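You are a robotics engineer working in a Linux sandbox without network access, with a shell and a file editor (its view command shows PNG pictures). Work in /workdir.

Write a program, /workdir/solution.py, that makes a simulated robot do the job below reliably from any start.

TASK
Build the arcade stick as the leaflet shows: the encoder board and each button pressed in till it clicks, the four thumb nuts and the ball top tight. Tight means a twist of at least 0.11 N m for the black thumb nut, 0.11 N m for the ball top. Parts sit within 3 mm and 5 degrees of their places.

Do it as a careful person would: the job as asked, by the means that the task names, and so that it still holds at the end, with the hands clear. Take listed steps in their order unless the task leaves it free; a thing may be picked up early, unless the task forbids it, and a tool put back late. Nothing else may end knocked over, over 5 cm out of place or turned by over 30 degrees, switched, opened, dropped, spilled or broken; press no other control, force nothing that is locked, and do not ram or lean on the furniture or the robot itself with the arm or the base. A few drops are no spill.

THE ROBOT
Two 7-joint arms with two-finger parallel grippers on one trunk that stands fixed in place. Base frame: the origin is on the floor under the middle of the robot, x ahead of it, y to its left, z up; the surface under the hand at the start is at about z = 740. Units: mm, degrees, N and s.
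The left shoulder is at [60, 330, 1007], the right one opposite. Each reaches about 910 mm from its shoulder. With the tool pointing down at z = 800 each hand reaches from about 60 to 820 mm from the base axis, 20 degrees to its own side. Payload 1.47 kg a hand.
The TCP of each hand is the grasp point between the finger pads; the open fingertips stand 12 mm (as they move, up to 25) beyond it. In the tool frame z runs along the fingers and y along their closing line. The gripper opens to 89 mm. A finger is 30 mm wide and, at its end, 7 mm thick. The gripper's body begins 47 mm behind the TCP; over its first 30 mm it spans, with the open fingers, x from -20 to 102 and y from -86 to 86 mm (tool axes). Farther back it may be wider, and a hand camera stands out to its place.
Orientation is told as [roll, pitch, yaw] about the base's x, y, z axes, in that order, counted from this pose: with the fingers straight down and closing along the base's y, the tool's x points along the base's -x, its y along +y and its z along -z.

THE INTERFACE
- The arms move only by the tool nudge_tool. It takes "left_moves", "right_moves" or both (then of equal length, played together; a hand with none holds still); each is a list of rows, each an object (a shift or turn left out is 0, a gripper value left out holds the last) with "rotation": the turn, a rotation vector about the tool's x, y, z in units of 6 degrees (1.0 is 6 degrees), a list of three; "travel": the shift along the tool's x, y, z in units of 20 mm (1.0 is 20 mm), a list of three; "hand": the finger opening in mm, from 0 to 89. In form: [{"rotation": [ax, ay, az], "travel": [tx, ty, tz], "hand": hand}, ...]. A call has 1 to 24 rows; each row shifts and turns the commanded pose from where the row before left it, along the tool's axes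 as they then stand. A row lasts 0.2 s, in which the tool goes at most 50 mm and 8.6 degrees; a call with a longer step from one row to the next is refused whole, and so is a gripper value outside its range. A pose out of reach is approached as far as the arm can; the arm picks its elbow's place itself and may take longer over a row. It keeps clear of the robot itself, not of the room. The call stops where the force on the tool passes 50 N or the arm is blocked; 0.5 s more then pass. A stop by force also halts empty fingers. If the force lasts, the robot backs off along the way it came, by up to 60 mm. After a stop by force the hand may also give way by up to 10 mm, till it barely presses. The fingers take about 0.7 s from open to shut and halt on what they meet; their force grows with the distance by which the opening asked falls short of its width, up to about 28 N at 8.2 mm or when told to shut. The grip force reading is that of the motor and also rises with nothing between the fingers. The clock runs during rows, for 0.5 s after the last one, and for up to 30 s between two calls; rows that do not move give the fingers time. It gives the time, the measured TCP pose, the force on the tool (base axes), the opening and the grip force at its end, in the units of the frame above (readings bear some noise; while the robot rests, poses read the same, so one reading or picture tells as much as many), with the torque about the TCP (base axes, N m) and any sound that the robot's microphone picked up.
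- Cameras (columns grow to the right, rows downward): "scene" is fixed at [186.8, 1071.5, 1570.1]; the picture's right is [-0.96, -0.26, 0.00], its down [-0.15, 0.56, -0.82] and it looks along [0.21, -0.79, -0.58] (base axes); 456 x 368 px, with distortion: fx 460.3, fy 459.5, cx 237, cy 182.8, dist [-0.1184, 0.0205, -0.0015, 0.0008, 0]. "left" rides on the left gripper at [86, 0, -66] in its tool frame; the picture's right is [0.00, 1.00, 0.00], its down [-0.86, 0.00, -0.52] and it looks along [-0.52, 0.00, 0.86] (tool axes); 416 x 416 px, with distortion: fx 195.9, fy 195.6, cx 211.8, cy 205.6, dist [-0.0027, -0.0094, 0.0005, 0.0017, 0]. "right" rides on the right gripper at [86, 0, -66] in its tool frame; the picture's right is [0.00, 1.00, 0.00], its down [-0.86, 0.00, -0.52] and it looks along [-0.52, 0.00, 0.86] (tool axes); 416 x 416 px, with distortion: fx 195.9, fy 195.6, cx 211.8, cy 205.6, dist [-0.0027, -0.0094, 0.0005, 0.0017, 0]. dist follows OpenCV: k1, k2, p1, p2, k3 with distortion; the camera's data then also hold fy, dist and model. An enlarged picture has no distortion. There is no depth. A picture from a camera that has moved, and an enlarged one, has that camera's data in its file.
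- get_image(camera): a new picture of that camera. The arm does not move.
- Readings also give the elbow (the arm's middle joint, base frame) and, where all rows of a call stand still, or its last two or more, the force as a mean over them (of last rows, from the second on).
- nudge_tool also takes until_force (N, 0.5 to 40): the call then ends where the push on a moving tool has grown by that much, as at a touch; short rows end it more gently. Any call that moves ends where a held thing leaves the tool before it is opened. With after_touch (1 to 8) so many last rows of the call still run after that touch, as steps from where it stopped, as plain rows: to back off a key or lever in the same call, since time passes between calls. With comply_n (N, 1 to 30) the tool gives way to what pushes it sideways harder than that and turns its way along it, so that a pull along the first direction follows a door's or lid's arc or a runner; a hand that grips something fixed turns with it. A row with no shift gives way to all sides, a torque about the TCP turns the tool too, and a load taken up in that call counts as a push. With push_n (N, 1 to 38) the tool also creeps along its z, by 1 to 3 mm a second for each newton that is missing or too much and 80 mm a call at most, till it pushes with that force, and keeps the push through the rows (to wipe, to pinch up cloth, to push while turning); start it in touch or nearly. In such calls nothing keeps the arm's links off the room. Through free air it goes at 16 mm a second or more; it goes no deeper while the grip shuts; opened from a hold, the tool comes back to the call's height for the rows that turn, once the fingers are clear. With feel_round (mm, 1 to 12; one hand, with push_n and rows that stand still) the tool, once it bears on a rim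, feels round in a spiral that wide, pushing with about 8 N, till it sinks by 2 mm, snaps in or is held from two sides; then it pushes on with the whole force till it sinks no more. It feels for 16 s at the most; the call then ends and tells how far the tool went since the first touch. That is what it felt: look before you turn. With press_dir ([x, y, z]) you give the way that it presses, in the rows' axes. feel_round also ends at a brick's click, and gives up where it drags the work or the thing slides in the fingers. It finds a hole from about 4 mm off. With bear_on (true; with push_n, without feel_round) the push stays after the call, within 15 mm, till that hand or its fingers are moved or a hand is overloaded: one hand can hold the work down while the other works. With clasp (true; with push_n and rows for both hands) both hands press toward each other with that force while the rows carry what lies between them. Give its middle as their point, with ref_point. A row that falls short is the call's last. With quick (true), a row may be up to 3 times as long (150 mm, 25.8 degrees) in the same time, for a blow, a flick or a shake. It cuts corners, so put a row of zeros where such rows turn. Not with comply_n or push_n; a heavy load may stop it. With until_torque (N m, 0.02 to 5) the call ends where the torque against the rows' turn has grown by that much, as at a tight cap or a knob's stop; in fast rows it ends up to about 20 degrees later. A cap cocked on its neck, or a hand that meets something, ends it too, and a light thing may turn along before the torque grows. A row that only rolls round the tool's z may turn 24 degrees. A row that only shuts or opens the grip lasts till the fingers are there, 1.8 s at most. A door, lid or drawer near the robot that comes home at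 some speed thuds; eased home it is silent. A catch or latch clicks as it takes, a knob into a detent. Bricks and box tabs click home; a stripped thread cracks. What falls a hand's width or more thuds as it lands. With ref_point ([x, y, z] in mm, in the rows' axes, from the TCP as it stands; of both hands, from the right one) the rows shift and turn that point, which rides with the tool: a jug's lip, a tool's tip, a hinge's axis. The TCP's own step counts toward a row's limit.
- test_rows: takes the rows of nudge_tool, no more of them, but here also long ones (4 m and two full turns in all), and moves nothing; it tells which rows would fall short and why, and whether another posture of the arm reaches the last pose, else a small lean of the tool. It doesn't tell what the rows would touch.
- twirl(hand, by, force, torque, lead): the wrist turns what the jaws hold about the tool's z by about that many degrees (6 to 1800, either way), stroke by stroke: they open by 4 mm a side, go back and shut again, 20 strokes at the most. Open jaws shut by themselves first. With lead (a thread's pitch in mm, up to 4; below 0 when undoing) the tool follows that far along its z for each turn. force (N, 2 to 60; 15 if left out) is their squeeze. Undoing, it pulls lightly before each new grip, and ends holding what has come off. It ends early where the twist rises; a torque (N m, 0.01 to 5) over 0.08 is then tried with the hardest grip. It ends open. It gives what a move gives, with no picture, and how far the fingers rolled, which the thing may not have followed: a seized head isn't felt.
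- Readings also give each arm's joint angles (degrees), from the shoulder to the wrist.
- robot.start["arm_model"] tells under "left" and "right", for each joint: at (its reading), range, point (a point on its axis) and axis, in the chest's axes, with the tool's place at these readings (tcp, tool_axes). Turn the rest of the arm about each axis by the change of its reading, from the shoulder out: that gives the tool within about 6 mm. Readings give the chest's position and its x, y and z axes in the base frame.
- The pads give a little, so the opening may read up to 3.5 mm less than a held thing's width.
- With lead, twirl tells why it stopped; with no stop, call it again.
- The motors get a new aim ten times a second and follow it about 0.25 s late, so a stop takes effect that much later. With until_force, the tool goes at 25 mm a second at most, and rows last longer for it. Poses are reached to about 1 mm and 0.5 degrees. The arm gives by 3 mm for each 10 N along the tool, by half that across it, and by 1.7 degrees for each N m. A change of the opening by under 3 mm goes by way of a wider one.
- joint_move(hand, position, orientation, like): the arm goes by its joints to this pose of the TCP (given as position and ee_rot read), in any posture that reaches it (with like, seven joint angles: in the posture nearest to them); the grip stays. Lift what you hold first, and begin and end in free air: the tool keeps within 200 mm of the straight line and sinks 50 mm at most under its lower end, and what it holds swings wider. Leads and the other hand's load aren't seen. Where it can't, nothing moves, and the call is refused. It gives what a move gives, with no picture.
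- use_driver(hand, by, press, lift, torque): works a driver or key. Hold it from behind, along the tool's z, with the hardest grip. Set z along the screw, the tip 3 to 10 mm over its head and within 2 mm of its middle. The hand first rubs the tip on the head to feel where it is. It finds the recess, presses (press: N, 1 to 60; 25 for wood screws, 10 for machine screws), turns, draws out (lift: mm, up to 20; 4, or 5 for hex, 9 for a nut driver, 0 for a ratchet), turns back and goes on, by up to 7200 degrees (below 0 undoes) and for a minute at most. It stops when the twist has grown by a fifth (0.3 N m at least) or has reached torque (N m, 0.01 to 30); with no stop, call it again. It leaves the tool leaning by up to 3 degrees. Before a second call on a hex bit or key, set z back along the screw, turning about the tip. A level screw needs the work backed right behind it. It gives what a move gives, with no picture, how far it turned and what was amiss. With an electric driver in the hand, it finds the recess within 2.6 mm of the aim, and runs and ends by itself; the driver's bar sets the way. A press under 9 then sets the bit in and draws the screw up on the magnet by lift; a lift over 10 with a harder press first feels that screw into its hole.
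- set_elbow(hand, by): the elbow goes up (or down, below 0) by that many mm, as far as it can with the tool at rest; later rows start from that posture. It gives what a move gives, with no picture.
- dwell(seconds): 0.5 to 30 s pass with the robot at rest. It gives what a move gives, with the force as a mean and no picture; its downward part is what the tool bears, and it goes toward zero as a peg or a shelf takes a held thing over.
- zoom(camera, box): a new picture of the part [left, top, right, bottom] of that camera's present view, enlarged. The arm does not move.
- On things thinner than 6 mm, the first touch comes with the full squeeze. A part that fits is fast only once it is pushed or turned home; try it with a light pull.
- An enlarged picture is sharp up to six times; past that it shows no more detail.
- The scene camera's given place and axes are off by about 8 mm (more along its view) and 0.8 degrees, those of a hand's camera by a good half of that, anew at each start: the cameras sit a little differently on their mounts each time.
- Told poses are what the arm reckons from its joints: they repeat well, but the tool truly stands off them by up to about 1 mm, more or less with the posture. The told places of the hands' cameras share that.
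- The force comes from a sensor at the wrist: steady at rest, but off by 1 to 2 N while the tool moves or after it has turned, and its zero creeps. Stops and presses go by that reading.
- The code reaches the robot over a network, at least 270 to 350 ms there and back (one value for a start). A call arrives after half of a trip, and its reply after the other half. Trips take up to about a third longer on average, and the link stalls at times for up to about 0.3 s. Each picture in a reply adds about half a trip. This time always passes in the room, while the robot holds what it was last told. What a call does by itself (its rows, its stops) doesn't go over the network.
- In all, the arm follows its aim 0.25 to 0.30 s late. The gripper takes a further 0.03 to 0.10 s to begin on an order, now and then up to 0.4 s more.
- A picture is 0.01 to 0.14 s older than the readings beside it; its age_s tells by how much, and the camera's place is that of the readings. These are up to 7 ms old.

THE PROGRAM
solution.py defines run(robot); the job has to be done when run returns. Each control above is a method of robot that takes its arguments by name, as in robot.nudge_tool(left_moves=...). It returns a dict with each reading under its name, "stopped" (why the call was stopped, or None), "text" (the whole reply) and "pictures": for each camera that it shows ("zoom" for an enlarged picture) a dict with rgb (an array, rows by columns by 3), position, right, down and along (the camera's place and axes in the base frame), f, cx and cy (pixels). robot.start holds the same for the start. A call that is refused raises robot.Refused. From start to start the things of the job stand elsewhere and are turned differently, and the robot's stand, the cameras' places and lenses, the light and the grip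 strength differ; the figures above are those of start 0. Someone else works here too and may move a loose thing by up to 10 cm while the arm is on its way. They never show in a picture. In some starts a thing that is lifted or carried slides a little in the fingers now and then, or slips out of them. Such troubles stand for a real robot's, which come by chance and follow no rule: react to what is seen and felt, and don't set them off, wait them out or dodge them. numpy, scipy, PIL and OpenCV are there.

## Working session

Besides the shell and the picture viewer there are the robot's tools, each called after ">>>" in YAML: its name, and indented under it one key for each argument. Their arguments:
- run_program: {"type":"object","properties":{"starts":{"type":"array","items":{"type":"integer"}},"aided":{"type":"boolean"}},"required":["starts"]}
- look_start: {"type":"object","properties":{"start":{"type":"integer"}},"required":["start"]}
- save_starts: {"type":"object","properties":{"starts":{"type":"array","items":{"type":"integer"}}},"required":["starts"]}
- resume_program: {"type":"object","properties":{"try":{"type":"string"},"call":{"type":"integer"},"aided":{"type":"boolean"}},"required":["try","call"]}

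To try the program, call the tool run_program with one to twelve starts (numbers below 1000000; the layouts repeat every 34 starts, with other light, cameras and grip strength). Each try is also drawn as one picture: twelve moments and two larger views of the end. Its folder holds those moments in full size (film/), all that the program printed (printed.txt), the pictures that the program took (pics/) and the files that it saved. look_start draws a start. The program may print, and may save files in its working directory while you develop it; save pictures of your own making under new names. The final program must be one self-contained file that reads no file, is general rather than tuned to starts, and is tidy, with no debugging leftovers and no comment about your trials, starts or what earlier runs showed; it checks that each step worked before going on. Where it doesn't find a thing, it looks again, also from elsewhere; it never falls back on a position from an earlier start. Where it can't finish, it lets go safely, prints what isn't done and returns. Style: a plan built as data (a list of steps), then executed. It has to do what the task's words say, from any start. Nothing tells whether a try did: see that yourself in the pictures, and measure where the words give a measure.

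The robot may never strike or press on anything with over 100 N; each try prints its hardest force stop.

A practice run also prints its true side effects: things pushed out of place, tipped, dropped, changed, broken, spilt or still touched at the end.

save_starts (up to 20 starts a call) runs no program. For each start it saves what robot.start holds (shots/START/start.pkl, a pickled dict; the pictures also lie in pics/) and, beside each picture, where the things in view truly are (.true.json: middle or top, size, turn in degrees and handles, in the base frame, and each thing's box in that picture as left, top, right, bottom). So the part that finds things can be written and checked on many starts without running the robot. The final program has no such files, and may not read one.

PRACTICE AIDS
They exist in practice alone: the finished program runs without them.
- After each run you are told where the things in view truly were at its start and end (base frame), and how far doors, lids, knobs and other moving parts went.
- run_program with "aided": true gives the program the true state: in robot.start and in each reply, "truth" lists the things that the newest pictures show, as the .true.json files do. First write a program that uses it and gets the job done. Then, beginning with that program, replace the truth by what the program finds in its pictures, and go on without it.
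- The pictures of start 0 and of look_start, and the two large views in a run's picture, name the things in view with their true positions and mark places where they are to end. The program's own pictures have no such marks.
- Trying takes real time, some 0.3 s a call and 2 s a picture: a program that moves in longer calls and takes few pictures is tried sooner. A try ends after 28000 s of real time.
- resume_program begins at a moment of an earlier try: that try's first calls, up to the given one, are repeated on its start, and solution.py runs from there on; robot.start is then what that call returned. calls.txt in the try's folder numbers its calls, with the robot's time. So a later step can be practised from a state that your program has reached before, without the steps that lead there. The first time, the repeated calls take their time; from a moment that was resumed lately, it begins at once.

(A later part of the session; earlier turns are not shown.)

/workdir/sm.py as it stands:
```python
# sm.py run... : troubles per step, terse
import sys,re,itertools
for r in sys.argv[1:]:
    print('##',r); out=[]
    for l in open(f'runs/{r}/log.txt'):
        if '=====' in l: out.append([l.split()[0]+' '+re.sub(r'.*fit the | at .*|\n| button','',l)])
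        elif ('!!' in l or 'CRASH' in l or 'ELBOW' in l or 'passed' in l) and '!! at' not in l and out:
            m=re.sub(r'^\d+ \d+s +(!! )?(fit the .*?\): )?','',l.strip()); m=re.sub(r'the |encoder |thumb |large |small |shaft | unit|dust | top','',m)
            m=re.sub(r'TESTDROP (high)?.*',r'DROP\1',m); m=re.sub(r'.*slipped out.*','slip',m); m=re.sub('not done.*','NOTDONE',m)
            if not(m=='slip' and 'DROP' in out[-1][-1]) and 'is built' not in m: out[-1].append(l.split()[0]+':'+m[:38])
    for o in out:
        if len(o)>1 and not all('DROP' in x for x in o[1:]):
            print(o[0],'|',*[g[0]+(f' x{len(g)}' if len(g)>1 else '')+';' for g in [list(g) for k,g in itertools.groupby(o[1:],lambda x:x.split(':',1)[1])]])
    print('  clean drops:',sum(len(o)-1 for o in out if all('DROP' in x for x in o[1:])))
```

```bash
cd /workdir && for s in 18 20 27 30 31 0 1; do echo "== $s"; head -c 1500 runs/026_start$s/log.txt | cut -c1-200 | head -14; done; grep -h WTEST runs/026_*/log.txt | sed 's/.*WTEST//' | sort
```

```text
== 18
0 0s ===== find the case and the parts cpu 1
3 4s find_case  -> [430.2 106.5 806. ]y0.0t0  
19 38s feel L [349.6 133.1 822.8]y-76.1t0 -> 7.91  at [ 0.2 -0.   7.9] F[-0.1, 0.1, 0.3] j3=-2
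19 38s probe L [349.6 133.1 806.4] 8 8 -> -0.09  
19 38s calibrate L -> [432.9 103.9 806.3]y0.5t0  
37 74s feel R [350.5  74.8 823.2]y4.7t0 -> 7.40  at [-0.5  0.6  7.4] F[-0.4, -0.2, 0.6] j3=5
37 74s probe R [350.5  74.8 806.8] 8 8 -> -0.60  
37 74s calibrate R -> [433.5 104.8 806.2]y-0.0t0  
37 74s > scan 115 -335 350
41 81s > scan -120 -335 350
43 114s > scan -120 -55 350
45 131s > scan -120 235 350
49 164s > scan 115 235 350
51 182s > scan 115 -55 350
== 20
0 0s ===== find the case and the parts cpu 1
3 4s find_case  -> [429.1  56.1 806. ]y0.0t0  
20 40s feel L [350.2  86.  821.5]y-81.6t0 -> 8.34  at [0.3 0.1 8.3] F[-0.1, 0.3, 0.3] j3=-2
20 40s probe L [350.2  86.  805.1] 8 8 -> 0.34  
20 40s calibrate L -> [433.2  56.  805.4]y0.0t0  
38 75s feel R [351.1  24.6 821.2]y1.3t0 -> 8.84  at [0.2 0.6 8.8] F[-0.3, 0.1, 0.3] j3=3
38 75s probe R [351.1  24.6 804.8] 8 8 -> 0.84  
38 75s calibrate R -> [434.1  54.7 805.6]y0.1t0  
38 75s > scan 115 -335 350
42 84s > scan -120 -335 350
46 118s > scan -120 -55 350
48 143s > scan -120 235 350
50 165s > scan 115 235 350
52 192s > scan 115 -55 350
== 27
0 0s ===== find the case and the parts cpu 1
3 4s find_case  -> [481.1   5.2 806. ]y0.0t0  
20 39s feel L [400.   34.7 822. ]y-82.6t0 -> 8.19  at [-0.4 -0.3  8.2] F[0.0, 0.1, 0.7] j3=-0
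20 39s probe L [400.   34.7 805.6] 8 8 -> 0.19  
20 39s calibrate L -> [483.    4.7 805.8]y-0.0t0  
38 74s feel R [399.3 -24.6 821.6]y-6.5t0 -> 8.73  at [ 0.  -0.   8.7] F[0.1, -0.2, 0.5] j3=6
38 74s probe R [399.3 -24.6 805.2] 8 8 -> 0.73  
38 74s calibrate R -> [482.2   5.6 805.9]y0.1t0  
38 74s > scan 115 -335 350
42 79s > scan -120 -335 350
44 112s > scan -120 -55 350
46 140s > scan -120 235 350
50 177s > scan 115 235 350
52 201s > scan 115 -55 350
== 30
0 0s ===== find the case and the parts cpu 1
3 5s find_case  -> [438.4 103.8 806. ]y0.0t0  
19 40s feel L [350.9 134.7 821.5]y-75.9t0 -> 9.36  at [-0.1 -0.3  9.4] F[0.0, 0.1, 0.3] j3=-3
19 40s probe L [350.9 134.7 805.2] 8 8 -> 1.36  
19 40s calibrate L -> [433.9 104.8 806.5]y0.1t0  
37 77s feel R [350.4  74.8 821.6]y3.9t0 -> 8.72  at [ 0.4 -0.   8.7] F[0.2, 0.1, 0.4] j3=5
37 77s probe R [350.4  74.8 805.2] 8 8 -> 0.72  
37 77s calibrate R -> [433.4 104.8 805.9]y0.0t0  
37 77s > scan 115 -335 350
41 84s > scan -120 -335 350
43 110s > scan -120 -55 350
45 128s > scan -120 235 350
49 155s > scan 115 235 350
51 181s > scan 115 -55 350
== 31
0 0s ===== find the case and the parts cpu 1
3 5s find_case  -> [486.4  57.1 806. ]y0.0t0  
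20 40s feel L [400.   84.9 821.5]y-77.6t0 -> 8.59  at [ 0.2 -0.1  8.6] F[0.3, -0.2, 0.0] j3=-1
20 40s probe L [400.   84.9 805.1] 8 8 -> 0.59  
20 40s calibrate L -> [483.1  55.  805.7]y0.1t0  
38 78s feel R [400.3  25.  822.5]y-2.7t0 -> 7.64  at [ 0.  -0.1  7.6] F[-0.1, 0.0, 0.4] j3=1
38 78s probe R [400.3  25.  806.1] 8 8 -> -0.36  
38 78s calibrate R -> [483.1  55.4 805.7]y0.3t0  
38 78s > scan 115 -335 350
42 83s > scan -120 -335 350
44 116s > scan -120 -55 350
46 148s > scan -120 235 350
50 184s > scan 115 235 350
52 205s > scan 115 -55 350
== 0
0 0s ===== find the case and the parts cpu 1
3 4s find_case  -> [439.1  62.8 806. ]y0.0t0  
20 39s feel L [350.2  85.2 821.6]y-80.2t0 -> 8.57  at [0.2 0.4 8.6] F[0.2, 0.0, 0.2] j3=-1
20 39s probe L [350.2  85.2 805.3] 8 8 -> 0.57  
20 39s calibrate L -> [433.1  55.  805.8]y-0.1t0  
38 73s feel R [349.8  25.4 821.1]y1.0t0 -> 9.23  at [-0.   0.3  9.2] F[0.1, -0.4, 0.4] j3=3
38 73s probe R [349.8  25.4 804.7] 8 8 -> 1.23  
38 73s calibrate R -> [432.9  55.2 805.9]y-0.1t0  
38 73s > scan 115 -335 350
42 82s > scan -120 -335 350
46 113s > scan -120 -55 350
48 140s > scan -120 235 350
50 164s > scan 115 235 350
52 179s > scan 115 -55 350
== 1
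0 0s ===== find the case and the parts cpu 1
3 4s find_case  -> [484.   55.2 806. ]y0.0t0  
20 40s feel L [399.7  85.3 822.3]y-77.9t0 -> 8.15  at [ 0.8 -0.   8.1] F[0.0, 0.1, 0.5] j3=-1
20 40s probe L [399.7  85.3 805.9] 8 8 -> 0.15  
20 40s calibrate L -> [482.7  55.2 806. ]y-0.1t0  
38 77s feel R [400.2  24.7 821.8]y-2.7t0 -> 8.48  at [ 0.4 -0.   8.5] F[-0.1, -0.4, 0.6] j3=2
38 77s probe R [400.2  24.7 805.4] 8 8 -> 0.48  
38 77s calibrate R -> [483.3  54.7 805.9]y-0.0t0  
38 77s > scan 115 -335 350
42 82s > scan -120 -335 350
44 110s > scan -120 -55 350
46 132s > scan -120 235 350
50 168s > scan 115 235 350
52 197s > scan 115 -55 350
 v0 z774.2 1.0 o 40.8 40.8
 v0 z774.2 3.1 o 0.0 0.0
 v0 z774.2 3.2 o 0.0 0.0
 v0 z774.3 0.9 o 40.6 40.6
 v0 z774.3 2.5 o 0.0 0.0
 v0 z774.4 3.5 o 0.0 0.0
 v0 z774.7 2.3 o 0.0 0.0
 v0 z774.7 2.4 o 0.0 0.0
 v0 z775.1 2.4 o 0.0 0.0
 v0 z775.2 2.1 o 0.0 0.0
 v0 z775.4 0.3 o 40.5 40.5
 v0 z775.4 2.5 o 0.0 0.0
 v1 z773.7 3.4 o 0.0 0.0
 v1 z773.9 3.3 o 0.0 0.0
 v1 z774.1 1.5 o 40.5 40.5
 v1 z774.2 3.6 o 30.8 30.8
 v1 z774.4 2.5 o 0.0 0.0
 v1 z774.5 0.5 o 40.2 40.2
 v1 z774.5 1.5 o 40.2 40.2
 v1 z774.5 2.7 o 0.0 0.0
 v1 z774.7 0.4 o 40.6 40.6
 v1 z774.8 0.5 o 40.3 40.3
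 v1 z774.8 2.6 o 0.0 0.0
 v1 z775.0 2.0 o 0.0 0.0
 v2 z773.8 1.2 o 40.3 0.0
 v2 z773.9 1.5 o 40.6 40.6
 v2 z774.1 1.1 o 40.2 30.1
 v2 z774.2 0.8 o 40.5 35.5
 v2 z774.2 0.9 o 40.8 40.8
 v2 z774.2 1.2 o 40.5 40.5
 v2 z774.4 1.2 o 40.0 0.0
 v2 z774.4 3.1 o 39.2 0.0
 v2 z775.1 0.6 o 40.5 40.5
 v2 z775.2 1.2 o 39.2 0.0
 v3 z773.3 1.6 o 40.6 40.6
 v3 z773.9 1.2 o 40.2 40.2
 v3 z774.1 1.8 o 40.9 0.0
 v3 z774.2 0.4 o 40.3 0.0
 v3 z774.3 0.7 o 40.4 40.4
 v3 z774.3 0.7 o 40.8 40.5
 v3 z774.3 0.8 o 40.8 40.8
 v3 z774.8 0.2 o 40.8 40.5
 v3 z774.8 1.3 o 40.7 0.0
 v3 z774.9 0.4 o 40.3 40.3
 v3 z774.9 1.5 o 39.7 0.0
 v3 z775.7 1.4 o 38.4 0.0
```

```bash
cd /workdir && cat src/30_know.py
```

```text
# ---------------------------------------------------------------- recognising parts

FREE = np.eye(6)
LEVEL = FREE[[0, 1, 5]]
HUES = {"red": 0, "yellow": 50, "green": 130, "blue": 222}
SURE = 1.0          # the score of a part that has been seen closely
SMALL_PARTS = (LARGE, BALL, SMALL, NUT, SLEEVE)


@dataclass(eq=False)
class Thing:
    kind: Kind
    pose: Pose
    colour: str = ""
    score: float = 0.0

    @property
    def hull(self):
        return self.pose(self.kind.hull)

    @property
    def foot(self):
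        return vec(*self.pose.p[:2], self.hull[:, 2].min())

    @property
    def blocks(self):
        top = Pose(vec(*self.pose.p[:2], self.hull[:, 2].max()), turn(Z * self.pose.yaw))
        if self.kind.profile or self.lies:
            return [Block(top, radius=norm((self.hull - top.p)[:, :2]).max())]
        return [Block(top, vec(*self.kind.size[:2]) / 2)] + [Block(top + Z * 44, radius=5)] * (self.kind is LEVER)

    @property
    def lies(self):
        return abs(self.pose.axis[2]) < 0.5

    def matches(self, kind, colour):
        return self.kind is kind and colour in ("", self.colour)

    def overlaps(self, other):
        return any(a.blocks[0].aside(b.pose.p) < min(b.kind.size[0] / 3, 5) for a, b in ((self, other), (other, self)))


def doubt(thing):
    return -thing.score


def grid_of(*ranges):
    """All combinations of values; a range is 0 or (half its width, its step)."""
    axes = [np.arange(-(r[0] // r[1]), r[0] // r[1] + 1) * r[1] if r else [0.0] for r in ranges]
    return np.stack(np.meshgrid(*axes), -1).reshape(-1, len(ranges))


def best_change(views, thing, changes):
    """The thing after that one of the changes of its pose with which its edges match the views best."""
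    turns = Rotation.from_rotvec(changes[:, 3:], degrees=True).as_matrix() if changes[:, 3:].any() else None
    scores = 0
    for view in views:
        edges = placed(thing.kind.edges(view, thing.pose), thing.pose)
        uv, normal = view.trace(edges)
        if turns is None:
            uv = uv + (view.project(thing.pose.p + changes[:, :3]) - view.project(thing.pose.p))[:, None]
        else:
            uv = view.project((edges[:, :3] - thing.pose.p) @ turns.transpose(0, 2, 1) + thing.pose.p + changes[:, None, :3])
        scores = scores + sample(view.grain, uv).reshape(len(uv), -1) @ doubled(normal).ravel() / len(edges)
    return replace(thing, pose=thing.pose.varied(changes[scores.argmax()]), score=scores.max() / len(views))


def refine(views, thing, freedom, reaches=(1.6, 0.9, 0.6)):
    """Fits the thing's edges to the views along the rows of freedom; the score is the share that is found."""
    pose = thing.pose
    for reach in reaches:
        parts = []
        for view in views:
            edges, scale = placed(thing.kind.edges(view, pose), pose), view.scale(pose.p)
            found, normal, seen = match_edges(view, edges, max(1.5, reach * scale))
            trust = seen * np.clip(4 * (sample(view.grain, found) * doubled(normal)).sum(1) - 0.5, 0, 1)
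            points, normal = edges[:, :3], normal / max(1.0, 0.4 * scale)
            moves = freedom[:, None, :3] + np.cross(np.radians(freedom[:, None, 3:]), points - pose.p)
            uv = view.project(points)
            parts.append((((view.project(points + moves) - uv) * normal).sum(2).T, ((found - uv) * normal).sum(1), trust))
        slopes, misses, trust = map(np.concatenate, zip(*parts))
        x = np.zeros(len(freedom))
        for slack in (3 * reach, 2 * reach, reach, reach):
            weighted = slopes.T * trust / (1 + ((misses - slopes @ x) / slack) ** 2)
            x = np.linalg.solve(weighted @ slopes + 0.02 * np.eye(len(x)), weighted @ misses)
        shares = [np.mean(trust * np.exp(-(misses - slopes @ x) ** 2)) for slopes, misses, trust in parts]
        pose = pose.varied(x @ freedom)
    return replace(thing, pose=pose, score=(np.mean(shares) + np.min(shares)) / 2)


def depth_ways(views, thing):
    """Shifts along the first view's sight line and across both sight lines, and the two ways to lean."""
    first, second = (unit(thing.pose.p - view.pose.p) for view in views)
    return vec([*first, 0, 0, 0], [*unit(np.cross(first, second)), 0, 0, 0], *FREE[3:5])


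def leaning(views, thing):
    """Finds the height and the lean of a thing that roughly fits the first of two views."""
    thing = best_change(views, thing, grid_of((30, 2), 0, (24, 4), (24, 4)) @ depth_ways(views, thing))
    thing = best_change(views, thing, grid_of((3, 1), (3, 1), (3, 1), 0, 0, (3, 1.5)))
    return refine(views, thing, FREE, (2.5, 1.6, 0.9, 0.6))


def resting(views, thing, levels):
    """Finds the height of a thing that fits the first of two views, which may disagree a little sideways."""
    first, second, ways = views[0], copy.copy(views[1]), depth_ways(views, thing)
    moved = best_change([second], thing, grid_of((26, 0.7), (2, 0.25), 0, 0) @ ways)
    slack = ways[1, :3] * ((moved.pose.p - thing.pose.p) @ ways[1, :3])
    second.pose += -slack
    thing = refine([first, second], replace(moved, pose=moved.pose + -slack), FREE[[0, 1, 2, 5]])
    rise = min((level - thing.foot[2] for level in levels), key=abs, default=99)
    if abs(rise) > 2.2:
        return replace(thing, score=0.7 * thing.score)
    return replace(thing, pose=Pose(first.on_level(first.project(thing.pose.p), thing.pose.p[2] + rise), thing.pose.R))


def recognise(views, kinds, foot, levels=(), reach=10.0):
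    """The best guess at what rests near foot. With two views, guesses that rest on one of the levels go first."""
    first, guesses = views[0], []
    step = np.clip(3 / first.scale(foot), 0.8, 1.4)
    shifts = grid_of((reach, step), (reach, step), 0, 0, 0, 0)
    for kind in kinds:
        rough = sorted((best_change([first], Thing(kind, rest + foot), shifts) for rest in kind.rests), key=doubt)
        best_of_tilt = {round(thing.pose.axis[2], 1): thing for thing in reversed(rough)}
        guesses += [refine([first], thing, FREE if kind.leans and len(views) == 1 else LEVEL, (2, 1))
                    for thing in dict.fromkeys([*rough[:3], *best_of_tilt.values()])]
    if len(views) == 2:
        things = [resting(views, thing, levels) for thing in guesses if not thing.kind.leans]
        if all(thing.score < 0.45 for thing in things):
            tilted = [leaning(views, thing) for thing in sorted(guesses, key=doubt)[:6] if thing.kind is not BALL]
            things += [replace(thing, score=thing.score * (0.75 if thing.kind.profile else 1)) for thing in tilted]
        guesses = [replace(thing, score=thing.score * (thing.foot[2] > min(levels, default=0) - 9)) for thing in things]
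    return coloured(first, min(guesses, key=doubt))


def coloured(view, thing):
    """The thing with its colour named; it has no score if its kind cannot look so."""
    kind = thing.kind
    middle, radius = kind.patch or (np.zeros(3), 0.42 * min(kind.size[:2]))
    colour = colour_at(view, thing.pose(middle), radius)
    return replace(thing, colour=colour, score=thing.score * (colour in (kind.colours or [colour])))


def colour_at(view, point, radius):
    """Names the colour round a point by its richest pixels, or its tone by what lies about it."""
    uv, scale = view.project(point), view.scale(point)
    disc = np.vstack([circle(0, 0, 0, radius * share, 0, 16)[:, :2] for share in (0.4, 0.6, 0.8, 1)])
    pixels = sample(view.rgb, uv + disc * scale)
    richness = np.ptp(pixels, axis=1) / (pixels.max(1) + 25)
    if np.percentile(richness, 75) > 0.38:
        hue = cv2.cvtColor(pixels[richness >= np.median(richness)].mean(0)[None, None], cv2.COLOR_RGB2HSV)[0, 0, 0]
        return min(HUES, key=lambda name: abs(wrap(hue - HUES[name])))
    around = np.percentile(sample(view.gray, uv + circle(0, 0, 0, radius + 14, 0)[:, :2] * scale), 70)
    return ("black", "gray", "white")[np.searchsorted([0.7, 1.05], np.median(pixels) / around)]


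def blobs(view, z):
    """Places at height z where something small differs from its ground."""
    grid = ground_of(view, z, 2.0)
    uv = view.project(grid)
    top = np.uint8(np.minimum(sample(view.tones, uv), 255))
    places = []
    for window, spread in ((31, 4.5), (17, 2.0)):
        odd = np.minimum(norm(np.float32(top) - cv2.medianBlur(top, window)) / 30, 1)
        odd = cv2.GaussianBlur(odd, (0, 0), spread) * view.inside(uv, 6)
        for place in grid[(odd >= cv2.dilate(odd, np.ones((9, 9)))) & (odd > 0.22 + 0.012 * (31 - window))]:
            if all(norm(place - other) > 9 for other in places):
                places.append(place)
    return places


def lookalikes(colour):
    return [kind for kind in SMALL_PARTS if colour in kind.colours]


def stands_out(view, thing):
    """How far the thing differs from its ground on all sides, and that ground is plain: 0 to 1."""
    middle, ways = view.project(thing.pose.p), circle(0, 0, 0, 1, 0, 24)[:, :2]
    rim = view.project(thing.hull) - middle
    rim = rim[(rim @ ways.T).argmax(0)]
    inner, outer = sample(view.tones, middle + 0.75 * rim), sample(view.tones, middle + rim + 6 * ways * view.scale(thing.pose.p))
    plain = (norm(outer[:, None] - outer) < 30).mean(1).max()
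    return np.minimum(norm(inner - outer) / 14, 1).mean() ** 2 * (1 + plain) / 2


def small_thing(view, foot):
    """A guess at what a blob of the view is, by its colour and its edges."""
    thing = recognise([view], lookalikes(colour_at(view, foot + Z * 8, 7)), foot, reach=9)
    if thing.kind in (NUT, SLEEVE):
        thing.score *= stands_out(view, thing)
    return thing


def large_things(view, kind, feet):
    """Guesses at a large part in any of its poses, at the blobs that may belong to it."""
    places = []
    for foot in feet:
        likely = kind.profile or np.sum(norm(feet - foot) < 42) > 2
        new = all(norm(foot - place) > 16 for place in places)
        if likely and new and colour_at(view, foot + Z * 8, 7) in SINGLE_COLOURS.get(kind, ()):
            places.append(foot)
    return [recognise([view], [kind], place, reach=20) for place in places]


def single_thing(view, kind, level):
    """The best match in the view for a part that there is only one of, with its foot at that height."""
    middle = Pose(vec(*view.pose.p[:2], level + kind.size[2] / 2))
    edges, pitch = kind.edges(view, middle), 4.0 if kind is PANEL else 2.0
    pose, _ = search_level(view, edges, middle.p[2] + np.median(edges[:, 2]), range(0, kind.symmetry or 1, 5), pitch)
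    thing = Thing(kind, Pose(vec(*pose.p[:2], middle.p[2]), pose.R))
    return coloured(view, refine([view], thing, LEVEL, (2 * pitch, 2, 1)))


def in_fingers(view, thing):
    """A held thing as its hand's camera sees it; its distance from the camera is taken on trust."""
    ray, closing = unit(thing.pose.p - view.pose.p), view.tool.R[:, 1]
    ways = vec([*np.cross(closing, ray), 0, 0, 0], [*closing, 0, 0, 0], [*ray, 0, 0, 0], [0, 0, 0, *closing])
    ways[3] *= thing.kind is not BALL
    unmoved = refine([view], thing, ways)
    moved = best_change([view], thing, grid_of((12, 0.3), 0, (6, 3), 0) @ ways)
    moved = refine([view], best_change([view], moved, grid_of((3, 0.3), 0, (4, 2), (24, 3)) @ ways), ways)
    seen = moved if moved.score > unmoved.score + 0.05 else unmoved
    return replace(seen, pose=seen.pose + ray * ((thing.pose.p - seen.pose.p) @ ray))


def dark_spot(view, ball):
    """The direction from the ball's middle to the spot that looks most like its hole, and how dark that is."""
    ball = refine([view], ball, view.pose.R.T[:2] @ FREE[:3], (2.5, 1.6, 0.9))
    radius, spots = ball.kind.size[0] / 2, grid_of((68, 1.5), (68, 1.5), 0)
    turns = swing(Z, view.pose.p - ball.pose.p) @ Rotation.from_rotvec(spots[norm(spots) < 68], degrees=True).as_matrix()

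    def ring(span):
        ways = unit(circle(0, 0, radius, span, 0, 12)[:, :3])
        return sample(view.rgb, view.project(ball.pose.p + radius * ways @ turns.transpose(0, 2, 1))).T
    red, green, _ = ring(4.6)
    darkness = 1 - (ring(1.9)[0].mean(0) + 8) / (np.percentile(np.clip(2 * (red - green), 0, red), 20, axis=0) + 8)
    return turns[darkness.argmax(), :, 2], darkness.max()


def with_hole(views, ball):
    """The ball with its axis through the hole that one of the views shows; None if they show none."""
    way, darkness = max((dark_spot(view, ball) for view in views), key=lambda spot: spot[1])
    return replace(ball, pose=Pose(ball.pose.p, swing(-Z, way))) if darkness > 0.22 else None
```

```bash
cd /workdir && python3 sm.py 026_start18 026_start20 026_start27 026_start30 026_start0 026_start1 2>&1 | cut -c1-260 | head -70; cat ev.py; cat src/15_kinds.py
```

```text
## 026_start18
54 encoder board | 91:TEST gives up;
92 lever unit | 105:DROP; 133:lever has slid in fingers; 133:DROP x2; 383:lever could not be taken right way x3;
631 631 1606s ===== washer test cpu 542 | 659:WTEST v0 z774.2 3.1 o 0.0 0.0; 659:fingers did not close on washer; 675:WTEST v3 z774.9 0.4 o 40.3 40.3; 689:washer is no longer where it was seen; 706:WTEST v1 z774.5 2.7 o 0.0 0.0; 706:fingers did not close on wa
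  clean drops: 0
## 026_start20
55 encoder board | 89:TEST gives up;
90 lever unit | 103:DROP x2; 128:lever does not sit in its seat; 174:TEST gives up;
176 176 963s ===== washer test cpu 688 | 204:WTEST v0 z774.3 2.5 o 0.0 0.0; 204:fingers did not close on washer; 218:WTEST v1 z774.4 2.5 o 0.0 0.0; 218:fingers did not close on washer; 235:WTEST v2 z773.8 1.2 o 40.3 0.0; 235:fingers did not close on washer; 24
  clean drops: 0
## 026_start27
55 encoder board | 87:TEST gives up;
88 lever unit | 100:DROP x3; 220:lever does not go in;
323 323 1005s ===== washer test cpu 466 | 357:WTEST v3 z773.3 1.6 o 40.6 40.6; 376:WTEST v2 z773.9 1.5 o 40.6 40.6; 393:WTEST v0 z774.3 0.9 o 40.6 40.6; 410:WTEST v1 z774.7 0.4 o 40.6 40.6;
  clean drops: 0
## 026_start30
54 encoder board | 87:TEST gives up;
88 lever unit | 101:DROP; 110:lever does not sit in its seat; 124:lever is no longer where it was seen; 162:DROP x2;
218 button panel | 303:panel does not go on studs;
365 365 1194s ===== washer test cpu 555 | 393:WTEST v0 z775.4 2.5 o 0.0 0.0; 393:fingers did not close on washer; 407:WTEST v1 z774.5 1.5 o 40.2 40.2; 426:WTEST v2 z774.4 3.1 o 39.2 0.0; 426:fingers did not close on washer; 442:WTEST v3 z774.1 1.8 o 40.9 0.0; 
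  clean drops: 0
## 026_start0
55 encoder board | 88:TEST gives up;
274 274 864s ===== washer test cpu 416 | 304:WTEST v1 z773.7 3.4 o 0.0 0.0; 304:fingers did not close on washer; 320:WTEST v2 z774.2 0.9 o 40.8 40.8; 337:WTEST v0 z774.2 1.0 o 40.8 40.8; 356:WTEST v3 z774.8 0.2 o 40.8 40.5;
  clean drops: 3
## 026_start1
55 encoder board | 94:TEST gives up;
95 lever unit | 107:DROP x2; 157:lever does not sit in its seat; 178:lever has slid in fingers; 178:DROP;
249 button panel | 333:panel does not go on studs; 368:TEST gives up;
369 369 1131s ===== washer test cpu 525 | 400:WTEST v3 z773.9 1.2 o 40.2 40.2; 417:WTEST v1 z774.5 0.5 o 40.2 40.2; 436:WTEST v2 z774.1 1.1 o 40.2 30.1; 436:fingers did not close on washer; 449:WTEST v0 z775.2 2.1 o 0.0 0.0; 449:fingers did not close on washer
  clean drops: 0
# re-evaluates recorded close inspections: ev.py run...
from vw import *
import re,time
K={k.name.split()[0]:k for k in FITS}
def room_of(run,n):
    S=pickle.load(open(f'runs/{run}/states.pkl','rb')); st=max((s for s in S.values() if s['n']<=n),key=lambda s:s['n'])
    KK={k.name:k for k in FITS}; th=lambda t:Thing(KK[t[0]],Pose(np.array(t[1]),np.array(t[2])),t[3],t[4])
    r=Room(Pose(*map(np.array,st['mat'])),[]); r.case=Pose(*map(np.array,st['case'])); r.fitted={k:th(t) for k,t in st['fitted'].items()}; r.loose=[th(t) for t in st['loose']]; return r
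def pairs(run):
    V=views(run); ks=sorted(V); last=0
    for l in open(f'runs/{run}/log.txt'):
        m=re.match(r'(\d+) \d+s inspect (.) <(\w*) (\w+) \[([^]]*)\] t(\d+) ([\d.]+)> -> (.*)',l)
        n=int(l.split()[0]) if l[0].isdigit() else last
        if m:
            vs=[k for k in ks if last<k<=n and V[k]['f']>600]
            if len(vs)>=2 and m[4]!='button': yield n,[mk(V[k]) for k in vs[-2:]],Thing(K[m[4]],Pose(vec(*map(float,m[5].split())),turn(Y*int(m[6]))),m[3],float(m[7])),m[8],V[vs[-1]]['truth']
        last=n
def redo(run,n,vs,guess):
    room=room_of(run,n); kind=guess.kind
    if kind is LEVER and run<'025': guess.pose+=Z*-22
    kinds=[kind] if kind not in SMALL_PARTS else list(dict.fromkeys([kind]+lookalikes(guess.colour)))
    feet=[vec(*guess.foot[:2],l) for l in room.levels(guess.foot) if abs(l-guess.foot[2])>5 and guess.score<1]
    t=min((recognise(vs[:1],kinds,f,reach=16) for f in [guess.foot]+feet),key=doubt)
    return room,recognise(vs,kinds,t.foot,room.levels(t.foot)+[guess.foot[2]]*(guess.score==1),reach=8)
if __name__=='__main__':
  for run in sys.argv[1:]:
    for n,vs,g,old,T in pairs(run):
        room,t=redo(run,n,vs,g)
        tr=[f"{x['name'].split()[-1]} t{x['tilt']} d{norm(t.pose.p-x['centre']):.1f}" for x in T or [] if norm(t.pose.p-x['centre'])<(30 if t.kind is LEVER else 12)]
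        print(run[9:],n,t.colour,t.kind.name.split()[0],*room.mat.inv(t.pose.p).round().astype(int),f't{angle(t.pose.axis,Z):.0f} {t.score:.2f} so{stands_out(vs[0],t):.2f} so{stands_out(vs[1],t):.2f} old',(re.findall(r'([\d.]+)>',old) or ['-'])[0],*tr)


# ---------------------------------------------------------------- the parts

@dataclass(eq=False)
class Kind:
    """A part's shape about its middle, with the case's axes as it is fitted."""
    name: str
    size: tuple
    marks: np.ndarray       # edge samples, beside the outline of a round part
    profile: tuple = ()     # (radius, z) of a round part, from its foot up
    tilts: tuple = (0,)     # how it may lie, turned about its y
    symmetry: int = 0       # the turn after which it looks the same, if it is not round
    grip_z: tuple = ()      # the best and the highest place for the fingertips
    waist: float = 1.0      # where the fingertips of two hands meet when it is handed over
    leans: bool = False     # it rests at any slant
    colours: tuple = ()     # what its colour may be taken for
    patch: tuple = ()       # the middle and the radius of the place that has this colour, if not all of it has
    side_marks: tuple = ()  # edge samples of its side, for when it has fallen over

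    def width(self, end):
        """Its width between fingers that hold its top (end 1) or its foot (end -1)."""
        return max((2 * radius for radius, z in self.profile if (z - self.waist) * end > 0.6), default=self.size[0])

    @cached_property
    def hull(self):
        if self.profile:
            return np.vstack([circle(0, 0, z, radius, 0, 24)[:, :3] for radius, z in self.profile])
        return np.vstack([corners(self.size[0] / 2, self.size[1] / 2, s * self.size[2] / 2) for s in (-1, 1)])

    @cached_property
    def rests(self):
        """The poses in which it can rest on a level at height 0."""
        poses = []
        for tilt in self.tilts:
            for yaw in range(0, 360 if tilt % 180 else self.symmetry or 1, 4 if self.symmetry else 15):
                axes = turn(Z * yaw) @ turn(Y * tilt)
                poses.append(Pose(-Z * (self.hull @ axes[2]).min(), axes))
        return poses

    def edges(self, view, pose):
        """Its edge samples that the view can see, in its own frame."""
        eye = pose.inv(view.pose.p)
        if self.side_marks and pose.axis[2] < 0.95 and angle(eye, -X) < 65:
            return np.vstack([*self.side_marks] + [self.marks] * bool(angle(eye, Z) < 60))
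        if not self.profile:
            return self.marks
        return placed(self.outline(round(angle(eye, Z)), 1.2 ** round(np.log(norm(eye)) / np.log(1.2))),
                      Pose(np.zeros(3), turn(Z * heading(eye))))

    @cache
    def outline(self, slant, distance):
        """The edge samples of a round part, as seen from that many degrees off its axis toward x."""
        eye = turn(Y * slant) @ Z * distance
        if self is BALL:
            radius = self.size[0] / 2
            return placed(circle(0, 0, 0, radius / np.sqrt(1 - (radius / norm(eye)) ** 2), 0, 60),
                          Pose(np.zeros(3), swing(Z, eye)))
        outline = [circle(0, 0, z, radius, 0, 36) for radius, z in self.profile]
        for (r0, z0), (r1, z1) in zip(self.profile, self.profile[1:]):
            cosine = (r0 + (r1 - r0) * (eye[2] - z0) / max(z1 - z0, 1e-3)) / max(norm(eye[:2]), 1e-3)
            for side in (-1, 1) if abs(cosine) < 1 else ():
                out = turn(Z * (heading(eye) + side * np.degrees(np.arccos(cosine))))[:, 0]
                outline.append(line(out * r0 + Z * z0, out * r1 + Z * z1, int(12 * (z1 - z0) / self.size[0])))
        outline = np.vstack(outline)
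        return np.vstack([outline[self.in_the_open(outline, eye, 1)], self.marks[self.in_the_open(self.marks, eye, -0.03)]])

    def in_the_open(self, edges, eye, until):
        """Whether the sight line to each sample misses the body, up to until times its size beyond it."""
        steps = np.linspace(-1, until, 70)[:, None, None] * max(self.size)
        points = edges[:, :3] + unit(edges[:, :3] - eye) * steps
        radii, heights = np.transpose(self.profile)
        return (norm(points[..., :2]) > np.interp(points[..., 2], heights, radii, 0, 0) - 0.15).all(0)


def rings(*circles):
    return np.vstack([circle(0, 0, z, radius, 0, count) for radius, z, count in circles])


def button(name, radius, colours):
    foot, flange, cap = radius - 2.9, radius + 1.6, radius - 2.4
    profile = ((foot, -13), (radius - 0.2, -8), (radius - 0.2, 5.1), (flange, 5.2), (flange, 6.9),
               (cap, 7), (cap, 12), (radius - 9, 13))
    marks = rings((foot, -13, 32), (flange, 7.1, 32), (cap + 0.4, 8.2, 32))
    return Kind(name, (2 * flange, 2 * flange, 26), marks, profile, (0, 82, 137, 180), grip_z=(0.5, 6.1), colours=colours)


LARGE = button("large button", 15, tuple(LARGE_HOLES))
SMALL = button("small button", 12, ("white", "gray"))
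NUT = Kind("thumb nut", (16, 16, 14), rings((2.2, 7, 12), (7.3, 7, 16), (2.2, -7, 12), (4.6, -7, 16)),
           ((4.6, -7), (4.6, -2.1), (7.5, -2), (7.8, 6.4), (7.3, 7)), (0, 54, 90, 180),
           grip_z=(-3, 1), waist=-1.7, colours=("black", "gray"))
SLEEVE = Kind("shaft sleeve", (14, 14, 33), rings((5, 16.5, 20), (5, -16.5, 20)), ((7, -16.5), (7, 16.5)),
              (0, 90), grip_z=(4, 9), colours=("black", "gray"))
WASHER = Kind("dust washer", (42, 42, 2), rings((7.6, 1, 14)), ((21, -1), (21, 1)), (0, 35),
              grip_z=(-3.5, -1.6), waist=0, colours=("black", "gray"))
BALL = Kind("ball top", (34.7, 34.7, 34.7), rings((17.3, 0, 40)),
            tuple((17.3 * np.cos(a), 17.3 * np.sin(a)) for a in np.linspace(-1.5, 1.5, 7)),
            grip_z=(-9, -4), waist=-1, colours=("red",))
LEVER = Kind("lever unit", (52, 52, 48),
             np.vstack([rectangle(0, 0, 24, 26, 26, 0, 16)] + [circle(*c, 2.6, 0, 8) for c in corners(20, 20, 24.5)]),
             tilts=(0, 28, 58, 90), symmetry=90, grip_z=(10, 16),
             side_marks=(*(line(vec(-26, -26, z), vec(-26, 26, z), 10) for z in (-24, -17, 19, 23.5)),
                         *(line(vec(-24, y, -17), vec(-24, y, 19), 10) for y in (-24, 24)),
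                         *(line(vec(0, y, 30), vec(0, y, 56), 8) for y in (-4.5, 4.5)),
                         placed(rectangle(-8.7, 0, 26, 5.7, 14, 0, 5, 1), Pose(np.zeros(3), turn(Y * -90)))))
BOARD = Kind("encoder board", (44, 88, 17),
             np.vstack([rectangle(0, 0, -0.8, 7, 7, 0, 6, 1)]
                       + [line(vec(-13, y, -1.8), vec(13, y, -1.8), 8) for y in (-44, 44)]
                       + [line(vec(x, -38, 8.5), vec(x, 38, 8.5), 16) for x in (-22, -15, 15, 22)]
                       + [line(vec(x - 3.5, y, 8.5), vec(x + 3.5, y, 8.5), 4) for x, y, _ in corners(18.5, 38)]),
             tilts=(0, 14, 46), symmetry=180, grip_z=(-0.5, 4), leans=True,
             colours=("blue",), patch=((0, 22, -2), 10))
OPEN_CASE = Kind("open case", (170, 260, 0),
                 np.vstack([rectangle(0, 0, 0, *np.subtract(CASE_HALF, wall), 0, 40, 12) for wall in (0, 3)]))
CLOSED_CASE = Kind("closed case", (170, 260, 0), rectangle(0, 0, 0, *CASE_HALF, 0, 40, 12))
LEVER_SEAT = Kind("lever's seat", (60, 60, 0), rectangle(*SHAFT, -33, 30, 30, 0), symmetry=360)
PANEL = Kind("button panel", (170, 260, 3),
             np.vstack([rectangle(0, 0, 1.5, *CASE_HALF, 0, 20, 12), circle(*SHAFT, 1.5, 11.7, 0, 20)]
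                       + [circle(*hole, 1.5, 15, 0, 12) for holes in LARGE_HOLES.values() for hole in holes]
                       + [circle(*hole, 1.5, 12, 0, 20) for hole in SMALL_HOLES]), symmetry=360)

# For the parts that there is only one of: where they may lie level, and the colours that they show in any pose.
SINGLE_LEVELS = {PANEL: (MAT + 22, MAT + 4), LEVER: (MAT, TABLE), BOARD: (MAT + 3,), WASHER: (MAT + 12.5, MAT - 4, DECK)}
SINGLE_COLOURS = {BOARD: ("black", "blue"), LEVER: ("black", "gray", "white", "red"), WASHER: ("black", "gray")}
```

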